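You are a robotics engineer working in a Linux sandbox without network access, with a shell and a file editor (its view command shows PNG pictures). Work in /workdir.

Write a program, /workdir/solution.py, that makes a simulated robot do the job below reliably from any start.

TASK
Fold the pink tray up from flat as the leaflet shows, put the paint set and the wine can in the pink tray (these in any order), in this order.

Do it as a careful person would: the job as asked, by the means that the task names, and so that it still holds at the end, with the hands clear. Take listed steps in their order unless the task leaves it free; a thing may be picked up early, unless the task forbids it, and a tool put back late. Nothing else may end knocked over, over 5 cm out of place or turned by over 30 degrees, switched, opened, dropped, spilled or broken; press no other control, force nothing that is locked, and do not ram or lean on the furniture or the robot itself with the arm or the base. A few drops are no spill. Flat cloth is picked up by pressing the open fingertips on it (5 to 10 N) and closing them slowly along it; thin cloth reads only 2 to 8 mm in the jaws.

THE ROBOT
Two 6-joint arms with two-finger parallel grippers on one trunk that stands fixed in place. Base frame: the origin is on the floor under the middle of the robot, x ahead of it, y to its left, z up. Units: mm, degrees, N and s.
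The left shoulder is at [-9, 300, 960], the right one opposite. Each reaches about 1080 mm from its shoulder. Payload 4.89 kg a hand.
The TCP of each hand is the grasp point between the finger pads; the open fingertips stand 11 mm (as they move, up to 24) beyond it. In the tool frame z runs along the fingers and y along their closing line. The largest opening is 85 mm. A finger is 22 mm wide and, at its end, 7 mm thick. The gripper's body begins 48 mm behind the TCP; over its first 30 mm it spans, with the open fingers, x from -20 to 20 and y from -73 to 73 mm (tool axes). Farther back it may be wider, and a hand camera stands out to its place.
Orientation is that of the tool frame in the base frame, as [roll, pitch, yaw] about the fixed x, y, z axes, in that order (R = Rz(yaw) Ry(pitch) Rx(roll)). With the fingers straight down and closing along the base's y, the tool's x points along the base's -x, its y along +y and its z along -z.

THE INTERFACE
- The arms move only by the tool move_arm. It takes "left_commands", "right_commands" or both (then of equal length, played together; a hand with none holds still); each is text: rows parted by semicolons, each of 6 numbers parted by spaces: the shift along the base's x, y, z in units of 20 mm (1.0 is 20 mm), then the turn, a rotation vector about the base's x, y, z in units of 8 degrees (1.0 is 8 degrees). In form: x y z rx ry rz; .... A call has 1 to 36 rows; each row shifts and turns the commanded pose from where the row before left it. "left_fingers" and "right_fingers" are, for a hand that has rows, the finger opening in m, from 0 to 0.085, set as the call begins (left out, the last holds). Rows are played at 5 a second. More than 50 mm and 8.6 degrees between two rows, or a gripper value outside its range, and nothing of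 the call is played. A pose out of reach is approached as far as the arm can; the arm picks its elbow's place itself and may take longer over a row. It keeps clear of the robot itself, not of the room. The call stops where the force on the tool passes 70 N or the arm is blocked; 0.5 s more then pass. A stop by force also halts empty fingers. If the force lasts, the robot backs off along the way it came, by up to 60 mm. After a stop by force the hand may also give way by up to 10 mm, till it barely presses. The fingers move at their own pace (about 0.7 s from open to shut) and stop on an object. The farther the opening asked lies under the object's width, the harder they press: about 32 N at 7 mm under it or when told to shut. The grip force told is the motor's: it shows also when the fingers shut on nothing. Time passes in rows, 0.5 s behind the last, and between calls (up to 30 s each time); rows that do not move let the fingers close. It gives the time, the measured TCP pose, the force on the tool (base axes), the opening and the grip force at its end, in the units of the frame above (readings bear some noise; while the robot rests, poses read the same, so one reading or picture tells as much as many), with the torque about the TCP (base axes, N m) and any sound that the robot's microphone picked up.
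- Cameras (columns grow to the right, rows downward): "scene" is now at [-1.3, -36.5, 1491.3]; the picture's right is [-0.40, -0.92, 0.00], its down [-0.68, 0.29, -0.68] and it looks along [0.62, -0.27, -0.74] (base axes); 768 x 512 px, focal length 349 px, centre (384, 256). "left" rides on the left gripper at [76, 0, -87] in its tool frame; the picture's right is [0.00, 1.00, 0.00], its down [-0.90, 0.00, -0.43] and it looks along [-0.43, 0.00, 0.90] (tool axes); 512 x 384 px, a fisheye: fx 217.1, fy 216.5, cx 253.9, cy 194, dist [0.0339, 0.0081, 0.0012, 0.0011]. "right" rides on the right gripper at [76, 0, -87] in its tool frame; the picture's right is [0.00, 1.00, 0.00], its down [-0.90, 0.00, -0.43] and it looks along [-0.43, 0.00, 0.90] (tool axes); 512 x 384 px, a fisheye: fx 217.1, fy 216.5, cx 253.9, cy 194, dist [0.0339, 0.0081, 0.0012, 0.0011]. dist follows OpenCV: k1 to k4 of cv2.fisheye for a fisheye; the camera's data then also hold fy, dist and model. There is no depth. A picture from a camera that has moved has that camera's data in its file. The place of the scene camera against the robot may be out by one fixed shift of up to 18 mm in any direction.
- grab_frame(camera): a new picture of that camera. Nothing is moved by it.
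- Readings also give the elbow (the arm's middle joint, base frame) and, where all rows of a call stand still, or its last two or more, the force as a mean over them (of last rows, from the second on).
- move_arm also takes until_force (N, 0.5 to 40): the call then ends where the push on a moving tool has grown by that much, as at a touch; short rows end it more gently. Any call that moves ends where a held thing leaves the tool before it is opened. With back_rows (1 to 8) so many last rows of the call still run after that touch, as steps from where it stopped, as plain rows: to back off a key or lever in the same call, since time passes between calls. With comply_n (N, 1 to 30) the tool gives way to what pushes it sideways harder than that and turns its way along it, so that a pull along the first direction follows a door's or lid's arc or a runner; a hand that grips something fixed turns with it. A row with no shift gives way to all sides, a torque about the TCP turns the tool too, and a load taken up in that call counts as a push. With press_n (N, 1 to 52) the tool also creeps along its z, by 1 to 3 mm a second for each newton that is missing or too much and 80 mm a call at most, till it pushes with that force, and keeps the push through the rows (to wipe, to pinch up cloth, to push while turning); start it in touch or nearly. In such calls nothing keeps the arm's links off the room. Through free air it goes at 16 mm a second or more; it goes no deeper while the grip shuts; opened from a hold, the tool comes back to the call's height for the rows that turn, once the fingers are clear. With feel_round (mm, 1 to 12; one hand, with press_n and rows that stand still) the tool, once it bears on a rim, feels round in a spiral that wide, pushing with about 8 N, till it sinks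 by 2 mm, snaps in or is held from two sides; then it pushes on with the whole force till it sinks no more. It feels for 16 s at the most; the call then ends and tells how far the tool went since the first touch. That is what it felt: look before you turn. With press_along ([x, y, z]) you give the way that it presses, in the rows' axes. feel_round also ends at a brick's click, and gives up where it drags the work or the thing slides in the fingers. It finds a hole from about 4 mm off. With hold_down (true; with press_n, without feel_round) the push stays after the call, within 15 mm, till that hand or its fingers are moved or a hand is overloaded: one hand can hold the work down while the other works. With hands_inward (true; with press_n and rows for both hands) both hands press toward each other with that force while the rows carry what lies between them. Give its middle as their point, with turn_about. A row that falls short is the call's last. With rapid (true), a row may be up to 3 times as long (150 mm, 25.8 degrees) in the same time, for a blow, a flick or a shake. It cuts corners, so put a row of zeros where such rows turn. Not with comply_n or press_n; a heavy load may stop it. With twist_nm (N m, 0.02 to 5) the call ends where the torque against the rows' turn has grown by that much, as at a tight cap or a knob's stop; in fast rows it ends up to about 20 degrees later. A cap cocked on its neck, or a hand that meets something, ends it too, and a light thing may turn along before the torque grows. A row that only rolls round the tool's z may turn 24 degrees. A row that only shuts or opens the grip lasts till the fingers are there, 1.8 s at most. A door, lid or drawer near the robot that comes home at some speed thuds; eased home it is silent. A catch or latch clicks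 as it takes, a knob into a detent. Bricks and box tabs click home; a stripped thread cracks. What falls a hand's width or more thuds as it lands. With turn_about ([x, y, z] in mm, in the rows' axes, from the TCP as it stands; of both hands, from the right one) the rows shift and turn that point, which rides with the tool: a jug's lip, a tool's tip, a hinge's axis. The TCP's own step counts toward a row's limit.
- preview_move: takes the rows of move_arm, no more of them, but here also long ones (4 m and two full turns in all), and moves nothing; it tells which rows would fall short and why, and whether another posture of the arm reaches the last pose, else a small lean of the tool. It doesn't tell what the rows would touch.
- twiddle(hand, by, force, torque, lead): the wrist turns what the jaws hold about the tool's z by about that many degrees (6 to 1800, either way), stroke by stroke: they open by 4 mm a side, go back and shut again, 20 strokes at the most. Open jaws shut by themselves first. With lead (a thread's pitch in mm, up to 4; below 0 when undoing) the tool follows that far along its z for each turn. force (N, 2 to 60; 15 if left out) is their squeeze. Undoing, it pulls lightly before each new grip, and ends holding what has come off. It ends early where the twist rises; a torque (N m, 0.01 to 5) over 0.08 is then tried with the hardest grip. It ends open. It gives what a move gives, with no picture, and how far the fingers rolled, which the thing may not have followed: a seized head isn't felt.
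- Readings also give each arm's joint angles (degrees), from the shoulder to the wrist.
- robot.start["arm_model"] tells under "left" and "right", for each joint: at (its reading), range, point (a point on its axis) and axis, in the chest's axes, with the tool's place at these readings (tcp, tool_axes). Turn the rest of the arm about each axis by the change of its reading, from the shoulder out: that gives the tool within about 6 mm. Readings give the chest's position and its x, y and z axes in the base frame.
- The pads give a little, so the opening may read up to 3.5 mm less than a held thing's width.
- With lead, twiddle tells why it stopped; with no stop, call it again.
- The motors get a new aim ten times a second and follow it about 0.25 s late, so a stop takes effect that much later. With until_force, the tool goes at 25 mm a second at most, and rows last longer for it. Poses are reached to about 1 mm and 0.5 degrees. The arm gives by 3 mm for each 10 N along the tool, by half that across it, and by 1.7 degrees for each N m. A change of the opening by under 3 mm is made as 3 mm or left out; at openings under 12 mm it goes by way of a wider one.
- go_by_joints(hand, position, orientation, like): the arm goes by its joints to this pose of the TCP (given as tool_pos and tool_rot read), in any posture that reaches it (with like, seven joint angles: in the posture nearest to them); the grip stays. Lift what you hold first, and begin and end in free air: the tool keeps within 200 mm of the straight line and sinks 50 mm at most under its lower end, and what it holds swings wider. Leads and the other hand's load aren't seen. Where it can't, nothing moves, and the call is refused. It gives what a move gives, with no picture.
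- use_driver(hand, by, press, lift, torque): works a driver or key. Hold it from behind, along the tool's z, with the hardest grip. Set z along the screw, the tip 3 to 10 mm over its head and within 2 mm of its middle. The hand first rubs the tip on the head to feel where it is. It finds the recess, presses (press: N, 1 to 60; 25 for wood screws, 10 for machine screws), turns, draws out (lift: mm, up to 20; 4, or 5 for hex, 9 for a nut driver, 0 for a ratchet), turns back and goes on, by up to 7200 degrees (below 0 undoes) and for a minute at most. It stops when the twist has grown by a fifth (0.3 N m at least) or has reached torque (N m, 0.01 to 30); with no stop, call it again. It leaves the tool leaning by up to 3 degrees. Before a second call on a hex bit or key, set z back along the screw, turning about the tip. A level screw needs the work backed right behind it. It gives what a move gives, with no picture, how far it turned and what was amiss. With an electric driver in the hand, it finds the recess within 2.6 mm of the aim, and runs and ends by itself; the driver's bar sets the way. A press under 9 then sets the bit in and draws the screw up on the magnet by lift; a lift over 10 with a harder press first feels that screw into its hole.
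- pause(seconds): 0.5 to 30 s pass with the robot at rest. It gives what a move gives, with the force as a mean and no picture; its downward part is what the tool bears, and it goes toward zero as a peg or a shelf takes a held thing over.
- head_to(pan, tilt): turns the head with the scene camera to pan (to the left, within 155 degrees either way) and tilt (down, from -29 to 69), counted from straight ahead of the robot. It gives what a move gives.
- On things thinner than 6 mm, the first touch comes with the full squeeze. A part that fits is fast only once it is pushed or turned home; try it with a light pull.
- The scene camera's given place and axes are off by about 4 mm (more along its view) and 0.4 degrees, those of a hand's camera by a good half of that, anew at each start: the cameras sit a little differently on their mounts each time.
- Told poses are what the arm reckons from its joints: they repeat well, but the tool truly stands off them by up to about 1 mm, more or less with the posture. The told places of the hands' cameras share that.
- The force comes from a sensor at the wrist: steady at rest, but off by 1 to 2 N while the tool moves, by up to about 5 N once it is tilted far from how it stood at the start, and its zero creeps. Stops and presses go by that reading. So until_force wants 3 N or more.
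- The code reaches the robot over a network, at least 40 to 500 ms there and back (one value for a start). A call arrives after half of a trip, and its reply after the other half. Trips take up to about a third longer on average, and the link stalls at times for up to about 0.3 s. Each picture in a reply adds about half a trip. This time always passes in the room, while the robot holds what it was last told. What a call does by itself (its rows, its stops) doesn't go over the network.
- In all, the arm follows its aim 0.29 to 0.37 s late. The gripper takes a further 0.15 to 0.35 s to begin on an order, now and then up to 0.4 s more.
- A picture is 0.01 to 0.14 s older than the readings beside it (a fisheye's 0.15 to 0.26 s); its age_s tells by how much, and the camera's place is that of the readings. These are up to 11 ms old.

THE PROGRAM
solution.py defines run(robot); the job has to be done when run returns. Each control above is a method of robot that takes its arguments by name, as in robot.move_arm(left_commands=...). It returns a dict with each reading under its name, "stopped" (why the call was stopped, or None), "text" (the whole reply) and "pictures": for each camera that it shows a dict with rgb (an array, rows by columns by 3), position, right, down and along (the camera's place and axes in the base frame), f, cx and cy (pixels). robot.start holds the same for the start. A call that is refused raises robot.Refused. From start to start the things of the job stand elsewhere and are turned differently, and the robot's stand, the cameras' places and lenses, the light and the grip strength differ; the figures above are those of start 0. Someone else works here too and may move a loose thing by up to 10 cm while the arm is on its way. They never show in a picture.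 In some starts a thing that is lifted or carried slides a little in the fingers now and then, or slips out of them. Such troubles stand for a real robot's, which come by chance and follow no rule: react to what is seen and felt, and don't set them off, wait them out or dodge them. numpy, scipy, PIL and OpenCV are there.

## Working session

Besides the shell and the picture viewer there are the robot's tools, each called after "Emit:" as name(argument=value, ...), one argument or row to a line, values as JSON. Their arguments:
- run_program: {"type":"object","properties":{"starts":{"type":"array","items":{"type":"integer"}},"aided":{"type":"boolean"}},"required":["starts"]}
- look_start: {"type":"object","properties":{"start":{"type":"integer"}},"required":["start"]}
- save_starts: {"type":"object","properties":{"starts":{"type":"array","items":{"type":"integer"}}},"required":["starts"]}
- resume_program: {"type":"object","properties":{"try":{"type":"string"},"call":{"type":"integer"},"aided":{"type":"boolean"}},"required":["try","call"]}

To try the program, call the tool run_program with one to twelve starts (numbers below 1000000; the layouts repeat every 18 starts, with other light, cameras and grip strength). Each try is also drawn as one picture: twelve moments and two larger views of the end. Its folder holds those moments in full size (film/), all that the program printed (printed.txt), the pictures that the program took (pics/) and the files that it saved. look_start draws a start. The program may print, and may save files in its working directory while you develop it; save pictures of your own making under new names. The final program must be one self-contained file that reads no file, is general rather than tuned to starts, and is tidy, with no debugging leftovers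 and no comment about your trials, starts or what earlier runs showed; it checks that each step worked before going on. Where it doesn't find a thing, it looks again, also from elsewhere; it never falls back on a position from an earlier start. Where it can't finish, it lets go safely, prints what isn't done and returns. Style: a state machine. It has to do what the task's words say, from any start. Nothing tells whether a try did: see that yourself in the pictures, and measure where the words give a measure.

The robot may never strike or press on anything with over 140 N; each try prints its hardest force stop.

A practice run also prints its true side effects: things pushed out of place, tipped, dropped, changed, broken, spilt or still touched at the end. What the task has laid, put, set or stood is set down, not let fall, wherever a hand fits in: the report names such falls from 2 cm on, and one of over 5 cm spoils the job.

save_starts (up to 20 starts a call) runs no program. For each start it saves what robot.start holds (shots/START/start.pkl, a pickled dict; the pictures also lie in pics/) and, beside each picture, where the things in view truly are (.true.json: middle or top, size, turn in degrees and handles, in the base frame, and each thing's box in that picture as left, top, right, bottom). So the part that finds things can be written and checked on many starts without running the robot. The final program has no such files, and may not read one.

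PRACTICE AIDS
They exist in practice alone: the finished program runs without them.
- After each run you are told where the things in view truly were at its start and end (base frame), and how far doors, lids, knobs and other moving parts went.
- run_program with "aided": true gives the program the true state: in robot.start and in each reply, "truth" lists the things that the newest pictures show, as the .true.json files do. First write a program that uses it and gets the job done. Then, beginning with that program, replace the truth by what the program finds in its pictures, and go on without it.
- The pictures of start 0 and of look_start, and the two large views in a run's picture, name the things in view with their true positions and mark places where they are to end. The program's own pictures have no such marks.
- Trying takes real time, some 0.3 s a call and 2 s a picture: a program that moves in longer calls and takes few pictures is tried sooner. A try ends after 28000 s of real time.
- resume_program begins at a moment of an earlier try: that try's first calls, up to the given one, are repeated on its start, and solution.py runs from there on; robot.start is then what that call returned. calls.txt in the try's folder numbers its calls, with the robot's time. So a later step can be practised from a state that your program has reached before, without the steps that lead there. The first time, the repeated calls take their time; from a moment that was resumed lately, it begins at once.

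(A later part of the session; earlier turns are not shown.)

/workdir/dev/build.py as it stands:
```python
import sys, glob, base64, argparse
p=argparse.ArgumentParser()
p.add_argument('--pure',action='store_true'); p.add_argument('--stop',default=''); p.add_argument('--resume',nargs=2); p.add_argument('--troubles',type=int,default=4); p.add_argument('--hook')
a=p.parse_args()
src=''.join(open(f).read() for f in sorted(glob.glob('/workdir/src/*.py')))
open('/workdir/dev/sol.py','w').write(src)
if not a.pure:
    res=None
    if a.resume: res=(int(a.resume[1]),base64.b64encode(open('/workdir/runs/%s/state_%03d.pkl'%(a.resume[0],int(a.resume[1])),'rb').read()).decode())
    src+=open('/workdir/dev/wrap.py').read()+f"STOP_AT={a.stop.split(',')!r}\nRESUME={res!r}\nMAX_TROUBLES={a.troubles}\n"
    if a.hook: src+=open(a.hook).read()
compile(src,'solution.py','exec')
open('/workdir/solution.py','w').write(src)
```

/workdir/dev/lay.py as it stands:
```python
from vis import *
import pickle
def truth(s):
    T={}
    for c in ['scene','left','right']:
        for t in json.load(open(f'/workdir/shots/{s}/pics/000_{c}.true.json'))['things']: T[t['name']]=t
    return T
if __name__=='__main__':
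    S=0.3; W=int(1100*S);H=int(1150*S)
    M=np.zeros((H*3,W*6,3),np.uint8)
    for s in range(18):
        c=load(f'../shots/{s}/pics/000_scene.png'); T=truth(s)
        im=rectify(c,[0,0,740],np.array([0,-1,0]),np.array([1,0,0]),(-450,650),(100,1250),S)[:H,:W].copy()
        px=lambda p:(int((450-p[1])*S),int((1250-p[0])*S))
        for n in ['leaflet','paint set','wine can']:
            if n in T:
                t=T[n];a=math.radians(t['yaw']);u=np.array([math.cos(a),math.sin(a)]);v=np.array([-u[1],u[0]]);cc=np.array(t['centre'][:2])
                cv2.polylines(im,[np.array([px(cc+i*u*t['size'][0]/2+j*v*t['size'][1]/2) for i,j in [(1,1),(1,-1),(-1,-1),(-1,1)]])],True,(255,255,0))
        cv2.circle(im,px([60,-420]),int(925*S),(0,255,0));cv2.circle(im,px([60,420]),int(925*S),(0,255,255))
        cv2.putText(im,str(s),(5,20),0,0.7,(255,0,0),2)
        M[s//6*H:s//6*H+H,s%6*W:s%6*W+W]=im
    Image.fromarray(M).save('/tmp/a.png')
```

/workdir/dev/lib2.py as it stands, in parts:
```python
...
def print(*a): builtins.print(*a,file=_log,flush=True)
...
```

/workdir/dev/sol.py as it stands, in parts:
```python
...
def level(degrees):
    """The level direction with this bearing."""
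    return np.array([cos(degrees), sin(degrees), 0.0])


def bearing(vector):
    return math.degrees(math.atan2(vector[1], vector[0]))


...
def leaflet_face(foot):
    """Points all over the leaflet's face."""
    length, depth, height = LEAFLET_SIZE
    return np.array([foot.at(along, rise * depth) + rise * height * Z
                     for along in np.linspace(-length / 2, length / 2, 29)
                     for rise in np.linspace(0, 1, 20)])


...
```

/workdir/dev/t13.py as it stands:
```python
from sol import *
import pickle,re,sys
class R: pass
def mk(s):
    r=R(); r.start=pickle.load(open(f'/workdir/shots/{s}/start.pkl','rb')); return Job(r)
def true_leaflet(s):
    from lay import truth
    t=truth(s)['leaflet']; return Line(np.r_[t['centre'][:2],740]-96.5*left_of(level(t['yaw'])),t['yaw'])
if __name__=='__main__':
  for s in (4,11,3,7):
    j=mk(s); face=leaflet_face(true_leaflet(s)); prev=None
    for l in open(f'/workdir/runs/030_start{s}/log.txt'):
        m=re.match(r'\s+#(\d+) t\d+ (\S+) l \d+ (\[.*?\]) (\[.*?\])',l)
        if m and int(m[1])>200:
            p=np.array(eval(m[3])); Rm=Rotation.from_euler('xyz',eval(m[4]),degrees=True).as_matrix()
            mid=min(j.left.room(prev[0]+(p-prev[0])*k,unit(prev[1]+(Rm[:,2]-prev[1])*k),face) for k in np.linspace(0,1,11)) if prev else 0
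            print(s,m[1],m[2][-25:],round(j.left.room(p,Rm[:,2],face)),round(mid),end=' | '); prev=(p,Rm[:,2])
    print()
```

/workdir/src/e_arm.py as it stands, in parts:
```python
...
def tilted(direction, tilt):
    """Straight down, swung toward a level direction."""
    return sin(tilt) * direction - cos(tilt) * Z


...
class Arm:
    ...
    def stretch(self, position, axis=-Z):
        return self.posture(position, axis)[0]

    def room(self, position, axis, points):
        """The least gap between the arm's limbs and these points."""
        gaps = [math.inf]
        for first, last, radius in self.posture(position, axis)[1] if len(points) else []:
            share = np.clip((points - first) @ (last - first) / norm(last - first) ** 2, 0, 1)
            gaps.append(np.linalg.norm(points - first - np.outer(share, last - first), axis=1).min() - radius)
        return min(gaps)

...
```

```bash
cd /workdir/dev && cat e11.py; grep -l "g60" ../runs/*/log.txt; for f in $(grep -l "g60" ../runs/*/log.txt); do grep -v STOP $f | head -40; done; cat e12.py | head -40
```

```text
def run(robot):
    b=Bot(robot); T=Tray(b)
    fly(b,'left',[([520,200,1050],None)],gap=0)
    def drag(name,R,gap,F,d,turn=0,n=6):
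        T=Tray(b); c0=T.c.copy(); y0=b.truth['pink tray']['yaw']; p=T.c+Z*(1.5+tip_len(gap))
        fly(b,'right',[(p+Z*25,R),(p+Z*4,R)],gap=gap)
        b.go('right',p-Z*8,R,mm=3,until_force=4)
        b.play({'right':[np.zeros(6)]*2+[np.r_[np.array(d)/n/20,0,0,turn/n/8]]*n},press_n=F)
        print(name,F,d,turn,'->',Tray(b).c-c0,b.truth['pink tray']['yaw']-y0,b.F('right'),b.gap('right'))
        fly(b,'right',[(b.p('right')+Z*25,None)])
    R=frame(-Z,T.u)
    fly(b,'right',[(T.c+Z*100,R)],gap=0)
    drag('closed',R,0,6,[0,-40,0])
    drag('closed',R,0,14,[0,40,0])
    drag('open',R,85,6,[0,-40,0])
    drag('open',R,85,14,[0,40,0])
    drag('open',R,85,8,[0,0,0],20)
    drag('g20',R,20,6,[0,-40,0])
    drag('g60',R,60,6,[0,40,0],0,2)
    drag('g60',R,60,6,[0,0,0],-20)
    T=Tray(b); c0=T.c.copy(); R=frame(-Z,T.u); p=T.P(0,142,11)
    fly(b,'right',[(p+Z*25,R),(p+Z*4,R)],gap=85)
    b.go('right',p-Z*8,R,mm=3,until_force=4)
    b.play({'right':[np.r_[-T.v*68/8/20,0,0,0]]*8},press_n=3); print('push',Tray(b).c-c0,b.F('right')); b.hinges()
    fly(b,'right',[(b.p('right')+Z*50,None)])
../runs/013_start5/log.txt
closed 6 [0, -40, 0] 0 -> [  1. -18.   0.] 1.0 [-0.4  3.1  7.2] 0.0
closed 14 [0, 40, 0] 0 -> [ 4. 21.  0.] 0.0 [ 0.  -5.9 12.9] 0.0
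open 6 [0, -40, 0] 0 -> [  1. -29.   0.] 0.0 [-0.1  3.3  6.6] 85.5
open 14 [0, 40, 0] 0 -> [ 2. 30.  0.] 0.0 [-0.1 -4.   8.1] 87.6
open 8 [0, 0, 0] 20 -> [0. 0. 0.] 0.0 [-1.3  0.2  8. ] 85.5
g20 6 [0, -40, 0] 0 -> [  0. -25.   0.] 1.0 [0.5 2.1 5.7] 19.5
g60 6 [0, 40, 0] 0 -> [ 0. 16.  0.] -1.0 [ 0.5 -2.2  4.8] 60.1
g60 6 [0, 0, 0] -20 -> [0. 0. 0.] 0.0 [-0.1 -1.2  6.1] 60.1
push [  4. -60.   0.] [-0.3  2.   3.2]
      [649.0, -64.0, 741.0] -176.0 0
def run(robot):
  try:
    w=World(robot); out=np.array([0,-1.,0]); t0=time.time()
    C=np.array([660,-80,740.])
    park(w,C)
    push(w,Tray(w,'wall',out),75)
    aside(w,C); w.pic('scene'); T=Tray(w,'wall',out)
    if T.c[1]>-60: return
    hold(w,T.c); fold_wall(w,T); unhold(w,C)
    T=Tray(w,'wall',out)
    turn(w,T,(0,-71),C,angle_to(T.v,-out)+180)
    aside(w,C); w.pic('scene'); T=Tray(w,'wall',out)
    hold(w,T.c); fold_wall(w,T); unhold(w,C)
    T=Tray(w,'wall',out)
    turn(w,T,(0,-71),C,90)
    for k in range(2):
        aside(w,C); w.pic('scene'); T=Tray(w,'end',out)
        hold(w,T.P(-45,0,0))
        for sv in (1,-1): fold_ear(w,T,sv,frame_x(-Z,out))
        aside(w,C); w.pic('right')
        if k==1: break
        unhold(w,C); T=Tray(w,'end',out)
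        turn(w,T,(0,-71),C,180)
    fold_end(w,T)
    print('real',time.time()-t0,w.last['clock'])
    w.pic('scene')
  except Fail: pass
```

```bash
cd /workdir/runs && for r in 029_start* 030_start*; do echo "== $r"; awk '/STATE walls/{exit} /EDGE|PUSH|READ|TRUE|TROUBLE/{print}' $r/log.txt | cut -c1-70 | grep -v READ | head -8; done
```

```text
== 029_start0
  EDGE 1.2s ([521.0, -448.0, 739.0], np.float64(-45.0))
  TRUE      [683.0, -288.0, 741.0, -58.0] [0, 0, 0, 0, 0, 0, 0, 0, 0, 
  PUSH 0.6s [530.0, -369.0, 739.0, -45.0] clear 22
  TRUE      [547.0, -386.0, 741.0, -45.0] [0, 0, 0, 0, 0, 0, 0, 0, 0, 
== 029_start2
  EDGE 1.7s ([657.0, -348.0, 737.0], np.float64(0.0))
  TRUE      [657.0, -210.0, 741.0, -31.0] [0, 0, 0, 0, 0, 0, 0, 0, 0, 
  PUSH 0.6s [636.0, -286.0, 737.0, -16.0] clear -12
  TRUE      [623.0, -296.0, 741.0, -23.0] [0, 0, 0, 0, 0, 0, 0, 0, 0, 
== 029_start5
  EDGE 1.2s ([637.0, -147.0, 746.0], np.float64(0.25))
  TRUE      [637.0, 0.0, 741.0, 3.0] [0, 0, 0, 0, 0, 0, 0, 0, 0, 0, 0,
  PUSH 0.5s [636.0, -85.0, 746.0, 0.0] clear 30
  TRUE      [638.0, -86.0, 741.0, 1.0] [0, 0, 0, 0, 0, 0, 0, 0, 0, 0, 
== 030_start1
  EDGE 1.3s ([665.0, -235.0, 740.0], np.float64(-45.25))
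  TRUE      [777.0, -123.0, 741.0, -36.0] [0, 0, 0, 0, 0, 0, 0, 0, 0, 
  PUSH 0.9s [709.0, -191.0, 740.0, -45.0] clear 103
  TRUE      [707.0, -189.0, 741.0, -45.0] [0, 0, 0, 0, 0, 0, 0, 0, 0, 
== 030_start11
  EDGE 1.6s ([657.0, -148.0, 741.0], np.float64(0.0))
  TRUE      [659.0, -28.0, 741.0, 0.0] [0, 0, 0, 0, 0, 0, 0, 0, 0, 0, 
  PUSH 0.9s [657.0, -86.0, 741.0, 0.0] clear 20
  TRUE      [658.0, -86.0, 741.0, -0.0] [0, 0, 0, 0, 0, 0, 0, 0, 0, 0,
== 030_start13
  EDGE 1.7s ([586.0, -248.0, 741.0], np.float64(0.0))
  TRUE      [586.0, -61.0, 741.0, 34.0] [0, 0, 0, 0, 0, 0, 0, 0, 0, 0,
  PUSH 0.8s [636.0, -186.0, 741.0, 0.0] clear 33
  TRUE      [611.0, -189.0, 741.0, 3.0] [0, 0, 0, 0, 0, 0, 0, 0, 0, 0,
== 030_start14
  EDGE 1.6s ([665.0, -296.0, 740.0], np.float64(0.25))
  TRUE      [664.0, -141.0, 741.0, -5.0] [0, 0, 0, 0, 0, 0, 0, 0, 0, 0
  PUSH 0.9s [665.0, -234.0, 740.0, 0.0] clear 19
  TRUE      [666.0, -235.0, 741.0, -0.0] [0, 0, 0, 0, 0, 0, 0, 0, 0, 0
== 030_start16
  EDGE 1.5s ([694.0, -296.0, 740.0], np.float64(-0.5))
  TRUE      [695.0, -141.0, 741.0, 23.0] [0, 0, 0, 0, 0, 0, 0, 0, 0, 0
  PUSH 0.9s [714.0, -234.0, 740.0, -0.0] clear 73
  TRUE      [703.0, -237.0, 741.0, 2.0] [0, 0, 0, 0, 0, 0, 0, 0, 0, 0,
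== 030_start17
  EDGE 1.7s ([680.0, -148.0, 740.0], np.float64(0.0))
  TRUE      [680.0, 31.0, 741.0, -42.0] [0, 0, 0, 0, 0, 0, 0, 0, 0, 0,
  PUSH 0.7s [630.0, -86.0, 740.0, -16.0] clear -26
  TRUE      [635.0, -90.0, 741.0, -18.0] [0, 0, 0, 0, 0, 0, 0, 0, 0, 0
== 030_start3
  EDGE 1.8s ([691.0, -147.0, 740.0], np.float64(0.25))
  TRUE      [691.0, 52.0, 741.0, 10.0] [0, 0, 0, 0, 0, 0, 0, 0, 0, 0, 
  PUSH 0.9s [701.0, -85.0, 740.0, 0.0] clear 82
  TRUE      [699.0, -85.0, 741.0, -0.0] [0, 0, 0, 0, 0, 0, 0, 0, 0, 0,
== 030_start4
  EDGE 1.6s ([695.0, -197.0, 740.0], np.float64(-0.25))
  TRUE      [696.0, -11.0, 741.0, -17.0] [0, 0, 0, 0, 0, 0, 0, 0, 0, 0
  PUSH 0.7s [675.0, -134.0, 740.0, -0.0] clear 44
  TRUE      [687.0, -135.0, 741.0, -0.0] [0, 0, 0, 0, 0, 0, 0, 0, 0, 0
== 030_start6
  EDGE 1.3s ([746.0, -347.0, 741.0], np.float64(0.0))
  TRUE      [746.0, -159.0, 741.0, 33.0] [0, 0, 0, 0, 0, 0, 0, 0, 0, 0
  PUSH 0.7s [767.0, -285.0, 741.0, 16.0] clear -22
  TRUE      [800.0, -298.0, 741.0, 28.0] [0, 0, 0, 0, 0, 0, 0, 0, 0, 0
  PUSH 0.9s [800.0, -293.0, 741.0, 16.0] clear -48
  TRUE      [818.0, -304.0, 741.0, 25.0] [0, 0, 0, 0, 0, 0, 0, 0, 0, 0
== 030_start7
  EDGE 1.7s ([738.0, -199.0, 739.0], np.float64(-0.25))
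  TRUE      [740.0, -53.0, 741.0, 16.0] [0, 0, 0, 0, 0, 0, 0, 0, 0, 0,
  PUSH 0.9s [748.0, -137.0, 739.0, -0.0] clear 62
  TRUE      [743.0, -136.0, 741.0, 2.0] [0, 0, 0, 0, 0, 0, 0, 0, 0, 0,
== 030_start8
  EDGE 1.6s ([763.0, -146.0, 741.0], np.float64(0.0))
  TRUE      [762.0, 10.0, 741.0, 27.0] [0, 0, 0, 0, 0, 0, 0, 0, 0, 0, 
  PUSH 0.9s [793.0, -84.0, 741.0, 0.0] clear 31
TROUBLE the right hand did not get to its place
  TRUE      [762.0, 10.0, 741.0, 27.0] [0, 0, 0, 0, 0, 0, 0, 0, 0, 0, 
  PUSH 0.8s [793.0, -84.0, 741.0, -0.0] clear 30
TROUBLE the right hand did not get to its place
  TRUE      [762.0, 10.0, 741.0, 27.0] [0, 0, 0, 0, 0, 0, 0, 0, 0, 0, 
== 030_start9
  EDGE 1.7s ([726.0, -247.0, 740.0], np.float64(0.25))
  TRUE      [726.0, -87.0, 741.0, -42.0] [0, 0, 0, 0, 0, 0, 0, 0, 0, 0
  PUSH 0.9s [675.0, -185.0, 740.0, -16.0] clear 13
  TRUE      [696.0, -142.0, 741.0, -23.0] [0, 0, 0, 0, 0, 0, 0, 0, 0, 
  TRUE      [696.0, -142.0, 741.0, -23.0] [0, 0, 0, 0, 0, 0, 0, 0, 0, 
  PUSH 0.9s [686.0, -185.0, 740.0, -16.0] clear 21
  TRUE      [688.0, -185.0, 741.0, -17.0] [0, 0, 0, 0, 0, 0, 0, 0, 0, 
```

```bash
cd /workdir/runs && grep -h "LEAFLET" 029_start*/log.txt 030_start*/log.txt; cat ../dev/t15.py; grep -h "CANGRIP\|STATE load_can\|CAN \|TRUTH moved leaf" 030_start11/log.txt 030_start4/log.txt 030_start7/log.txt 030_start3/log.txt| cut -c1-150
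```

```text
  LEAFLET 1.1s ([935.0, -169.0, 739.0], np.float64(-50.25)) true ([934.0, -170.0, 873.0], -50.0)
  LEAFLET 1.2s ([596.0, 171.0, 737.0], np.float64(7.5)) true ([590.0, 170.0, 873.0], 8.0)
  LEAFLET 1.3s ([607.0, 319.0, 746.0], np.float64(-1.75)) true ([612.0, 318.0, 873.0], -2.0)
  LEAFLET 1.4s ([959.0, 162.0, 740.0], np.float64(-27.25)) true ([955.0, 161.0, 873.0], -27.0)
  LEAFLET 1.5s ([592.0, 278.0, 741.0], np.float64(-20.75)) true ([594.0, 277.0, 873.0], -21.0)
  LEAFLET 1.5s ([797.0, 228.0, 741.0], np.float64(-2.25)) true ([790.0, 228.0, 873.0], -2.0)
  LEAFLET 1.2s ([715.0, 184.0, 740.0], np.float64(-17.5)) true ([722.0, 179.0, 873.0], -17.0)
  LEAFLET 1.5s ([741.0, 180.0, 740.0], np.float64(0.75)) true ([733.0, 178.0, 873.0], 1.0)
  LEAFLET 1.4s ([724.0, 357.0, 740.0], np.float64(-12.75)) true ([730.0, 354.0, 873.0], -13.0)
  LEAFLET 1.6s ([656.0, 386.0, 740.0], np.float64(-9.75)) true ([662.0, 384.0, 873.0], -10.0)
  LEAFLET 1.5s ([678.0, 273.0, 740.0], np.float64(-2.5)) true ([674.0, 272.0, 873.0], -2.0)
  LEAFLET 1.2s ([623.0, 179.0, 741.0], np.float64(-13.75)) true ([626.0, 177.0, 873.0], -14.0)
  LEAFLET 1.4s ([716.0, 325.0, 739.0], np.float64(-10.25)) true ([719.0, 323.0, 873.0], -10.0)
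  LEAFLET 1.5s ([592.0, 284.0, 741.0], np.float64(8.25)) true ([593.0, 283.0, 873.0], 9.0)
  LEAFLET 1.5s ([594.0, 245.0, 740.0], np.float64(-14.5)) true ([596.0, 242.0, 873.0], -15.0)
from t13 import *
from lay import truth
for s in (3,4,7,8):
  for H in (76,88):
    j=mk(s); face=leaflet_face(true_leaflet(s))[::2]; can=np.r_[truth(s)['wine can']['centre'][:2],740]
    arm=j.left; out=[]
    for short in (0,8,16,22):
        best=None
        for tilt in range(10,80,3):
            for swing in range(-60,71,5):
                h=bearing(can-arm.base)+swing; ax=tilted(level(h),tilt); p=can+H*Z-short*level(h)
                st=arm.stretch(p,ax)
                if st<813:
                    r=arm.room(p,ax,face)
                    if best is None or r>best[0]: best=(round(r),tilt,swing,round(st))
        out.append((short,best))
    print(s,H,*out)
  CAN 0.2s [1053.0, 60.0, 741.0] true ([1050.0, 64.0, 787.0], -9.0)
  CAN 0.1s [1050.0, 62.0, 741.0] true ([1050.0, 64.0, 787.0], -9.0)
  CAN 0.1s [1049.0, 61.0, 741.0] true ([1050.0, 64.0, 787.0], -9.0)
  CAN 0.1s [1050.0, 61.0, 741.0] true ([1050.0, 64.0, 787.0], -9.0)
  CAN 0.1s [1051.0, 61.0, 741.0] true ([1050.0, 64.0, 787.0], -9.0)
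STATE load_can after call 207 t485
  CANGRIP 0.4s left [10.0, 42.0, 21.0]
  CAN 0.1s [1053.0, 65.0, 741.0] true ([1050.0, 64.0, 787.0], -9.0)
  CANGRIP 0.4s left [10.0, 42.0, 21.0]
  CAN 0.1s [1055.0, 66.0, 741.0] true ([1050.0, 64.0, 787.0], -9.0)
STATE load_can after call 219 t510
      TRUTH moved leaflet [594.0, 277.0, 873.0] -> [613.0, 301.0, 873.0] yaw -14.0 tilt 0
  CANGRIP 0.7s right [26.0, 38.0, 0.0]
  CAN 0.1s [980.0, 28.0, 741.0] true ([979.0, 31.0, 787.0], -9.0)
  CANGRIP 0.8s right [26.0, 38.0, 0.0]
  CAN 0.1s [980.0, 30.0, 741.0] true ([979.0, 31.0, 787.0], -9.0)
STATE load_can after call 233 t540
  CAN 0.3s [1001.0, 53.0, 740.0] true ([999.0, 54.0, 787.0], 112.0)
  CAN 0.1s [1001.0, 53.0, 740.0] true ([999.0, 54.0, 787.0], 112.0)
  CAN 0.1s [1001.0, 53.0, 740.0] true ([999.0, 54.0, 787.0], 112.0)
  CAN 0.0s None true ([999.0, 54.0, 787.0], 112.0)
  CAN 0.0s [1001.0, 52.0, 740.0] true ([999.0, 54.0, 787.0], 112.0)
  CAN 0.0s None true ([999.0, 54.0, 787.0], 112.0)
  CAN 0.0s [1001.0, 53.0, 740.0] true ([999.0, 54.0, 787.0], 112.0)
STATE load_can after call 207 t509
  CANGRIP 0.7s left [-11.0, 30.0, 0.0]
  CAN 0.1s [1002.0, 53.0, 740.0] true ([999.0, 54.0, 787.0], 112.0)
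  CANGRIP 0.6s left [-11.0, 30.0, 0.0]
  CAN 0.1s [1002.0, 53.0, 740.0] true ([999.0, 54.0, 787.0], 112.0)
      TRUTH moved leaflet [674.0, 272.0, 873.0] -> [674.0, 277.0, 873.0] yaw -3.0 tilt 0
STATE load_can after call 220 t540
  CAN 0.2s [1035.0, 107.0, 739.0] true ([1033.0, 113.0, 787.0], 91.0)
  CAN 0.1s [1030.0, 111.0, 739.0] true ([1033.0, 113.0, 787.0], 91.0)
  CAN 0.2s [1030.0, 111.0, 739.0] true ([1033.0, 113.0, 787.0], 91.0)
  CAN 0.1s None true ([1033.0, 113.0, 787.0], 91.0)
  CAN 0.1s None true ([1033.0, 113.0, 787.0], 91.0)
  CAN 0.1s None true ([1033.0, 113.0, 787.0], 91.0)
  CAN 0.1s None true ([1033.0, 113.0, 787.0], 91.0)
STATE load_can after call 207 t523
  CANGRIP 0.4s left [2.0, 34.0, 0.0]
  CAN 0.1s [1039.0, 109.0, 739.0] true ([1033.0, 113.0, 787.0], 91.0)
  CANGRIP 0.5s left [2.0, 34.0, 0.0]
  CAN 0.1s [1039.0, 110.0, 739.0] true ([1033.0, 113.0, 787.0], 91.0)
STATE load_can after call 220 t555
  CAN 0.2s [1029.0, 121.0, 740.0] true ([1030.0, 123.0, 787.0], 111.0)
  CAN 0.1s [1028.0, 123.0, 740.0] true ([1030.0, 123.0, 787.0], 111.0)
  CAN 0.1s [1028.0, 123.0, 740.0] true ([1030.0, 123.0, 787.0], 111.0)
  CAN 0.0s None true ([1030.0, 123.0, 787.0], 111.0)
  CAN 0.0s [1029.0, 121.0, 740.0] true ([1030.0, 123.0, 787.0], 111.0)
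  CAN 0.0s None true ([1030.0, 123.0, 787.0], 111.0)
  CAN 0.0s [1029.0, 121.0, 740.0] true ([1030.0, 123.0, 787.0], 111.0)
STATE load_can after call 207 t551
  CANGRIP 0.5s left [-17.0, 34.0, 0.0]
  CAN 0.1s [1035.0, 120.0, 740.0] true ([1030.0, 123.0, 787.0], 111.0)
  CANGRIP 0.5s left [-17.0, 34.0, 0.0]
  CAN 0.1s [1034.0, 121.0, 740.0] true ([1030.0, 123.0, 787.0], 111.0)
STATE load_can after call 220 t585
```

```bash
cd /workdir/runs && ls 030_start8 030_start8/film; ls 030_start11/film
```

```text
030_start8:
calls.txt
film
film.png
log.txt
pics
printed.txt
solution.py
state_000.pkl
state_012.pkl
state_016.pkl
state_020.pkl
state_024.pkl
state_028.pkl

030_start8/film:
00_0s.png
01_3s.png
02_11s.png
03_23s.png
04_23s.png
05_32s.png
06_40s.png
07_47s.png
08_53s.png
09_68s.png
10_74s.png
11_78s.png
00_0s.png
01_23s.png
02_42s.png
03_81s.png
04_109s.png
05_137s.png
06_173s.png
07_206s.png
08_267s.png
09_372s.png
10_462s.png
11_546s.png
```

```bash
cd /workdir && python dev/build.py && cd dev && cat > t17.py <<'E'
from t13 import *
from lay import truth
for s in (3,7,8):
  for H in (76,88):
    j=mk(s); face=leaflet_face(true_leaflet(s))[::1]; can=np.r_[truth(s)['wine can']['centre'][:2],740]
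    arm=j.left; out=[]
    for short in (8,16,24,28):
        res=[]
        for tilt in range(10,80,3):
            for swing in range(-70,71,5):
                h=bearing(can-arm.base)+swing; ax=tilted(level(h),tilt); p=can+H*Z-short*level(h)
                st=arm.stretch(p,ax)
                if st<813:
                    r=arm.room(p,ax,face)
                    if r<-25: continue
                    ra=arm.room(p-40*level(h)+15*Z,ax,face)
                    rd=arm.room(p+45*level(bearing(j.right.base-can)),ax,face)
                    res.append((round(min(r,ra,rd)),tilt,swing,round(st),round(r),round(ra),round(rd)))
        res.sort(reverse=True)
        print(s,H,short,[r for r in res if r[2]<0][:1],[r for r in res if r[2]>=0][:1])
E
python t17.py
```

```text
3 76 8 [(24, 25, -5, 804, 24, 25, 46)] [(97, 43, 45, 807, 97, 125, 121)]
3 76 16 [(30, 22, -5, 806, 30, 31, 51)] [(103, 40, 45, 806, 103, 130, 126)]
3 76 24 [(35, 19, -5, 809, 35, 36, 57)] [(110, 52, 50, 805, 110, 143, 136)]
3 76 28 [(34, 19, -5, 805, 34, 35, 56)] [(114, 52, 50, 803, 114, 145, 139)]
3 88 8 [(30, 25, -5, 805, 30, 31, 52)] [(102, 46, 45, 805, 102, 130, 125)]
3 88 16 [(36, 22, -5, 807, 36, 37, 58)] [(107, 43, 45, 802, 107, 135, 131)]
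3 88 24 [(41, 19, -5, 810, 41, 42, 63)] [(114, 52, 50, 804, 114, 149, 142)]
3 88 28 [(40, 19, -5, 806, 40, 41, 62)] [(118, 52, 50, 802, 118, 151, 145)]
7 76 8 [(-12, 25, -5, 810, -12, -12, 9)] [(52, 52, 45, 809, 52, 82, 78)]
7 76 16 [(-7, 22, -5, 812, -7, -7, 14)] [(61, 49, 45, 805, 61, 88, 84)]
7 76 24 [(-9, 22, -5, 804, -9, -7, 13)] [(67, 46, 45, 801, 67, 94, 90)]
7 76 28 [(-2, 19, -5, 811, -2, -2, 19)] [(70, 43, 45, 801, 70, 98, 93)]
7 88 8 [(-7, 25, -5, 811, -7, -6, 15)] [(57, 52, 45, 808, 57, 88, 83)]
7 88 16 [(-8, 25, -5, 803, -8, -7, 14)] [(66, 49, 45, 804, 66, 94, 90)]
7 88 24 [(-3, 22, -5, 805, -3, -1, 19)] [(73, 46, 45, 801, 73, 100, 96)]
7 88 28 [(3, 19, -5, 812, 3, 4, 25)] [(75, 46, 45, 798, 75, 102, 98)]
8 76 8 [(-26, 46, -40, 789, -12, -14, -26)] [(-18, 43, 30, 785, -18, 14, 12)]
8 76 16 [(-21, 46, -45, 793, -16, -3, -21)] [(-11, 43, 30, 778, -11, 18, 16)]
8 76 24 [(-21, 43, -45, 792, -7, -3, -21)] [(-4, 40, 30, 776, -4, 23, 21)]
8 76 28 [(-19, 64, -35, 762, -19, 14, -16)] [(-1, 37, 30, 778, -1, 26, 24)]
8 88 8 [(-20, 49, -45, 794, -20, -2, -20)] [(-12, 43, 30, 784, -12, 19, 17)]
8 88 16 [(-20, 46, -45, 793, -9, -2, -20)] [(-5, 40, 30, 782, -5, 25, 22)]
8 88 24 [(-18, 25, -5, 791, -18, -11, 2)] [(1, 40, 30, 776, 1, 28, 26)]
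8 88 28 [(-15, 46, -50, 797, -15, 8, -13)] [(4, 40, 30, 772, 4, 30, 28)]
```

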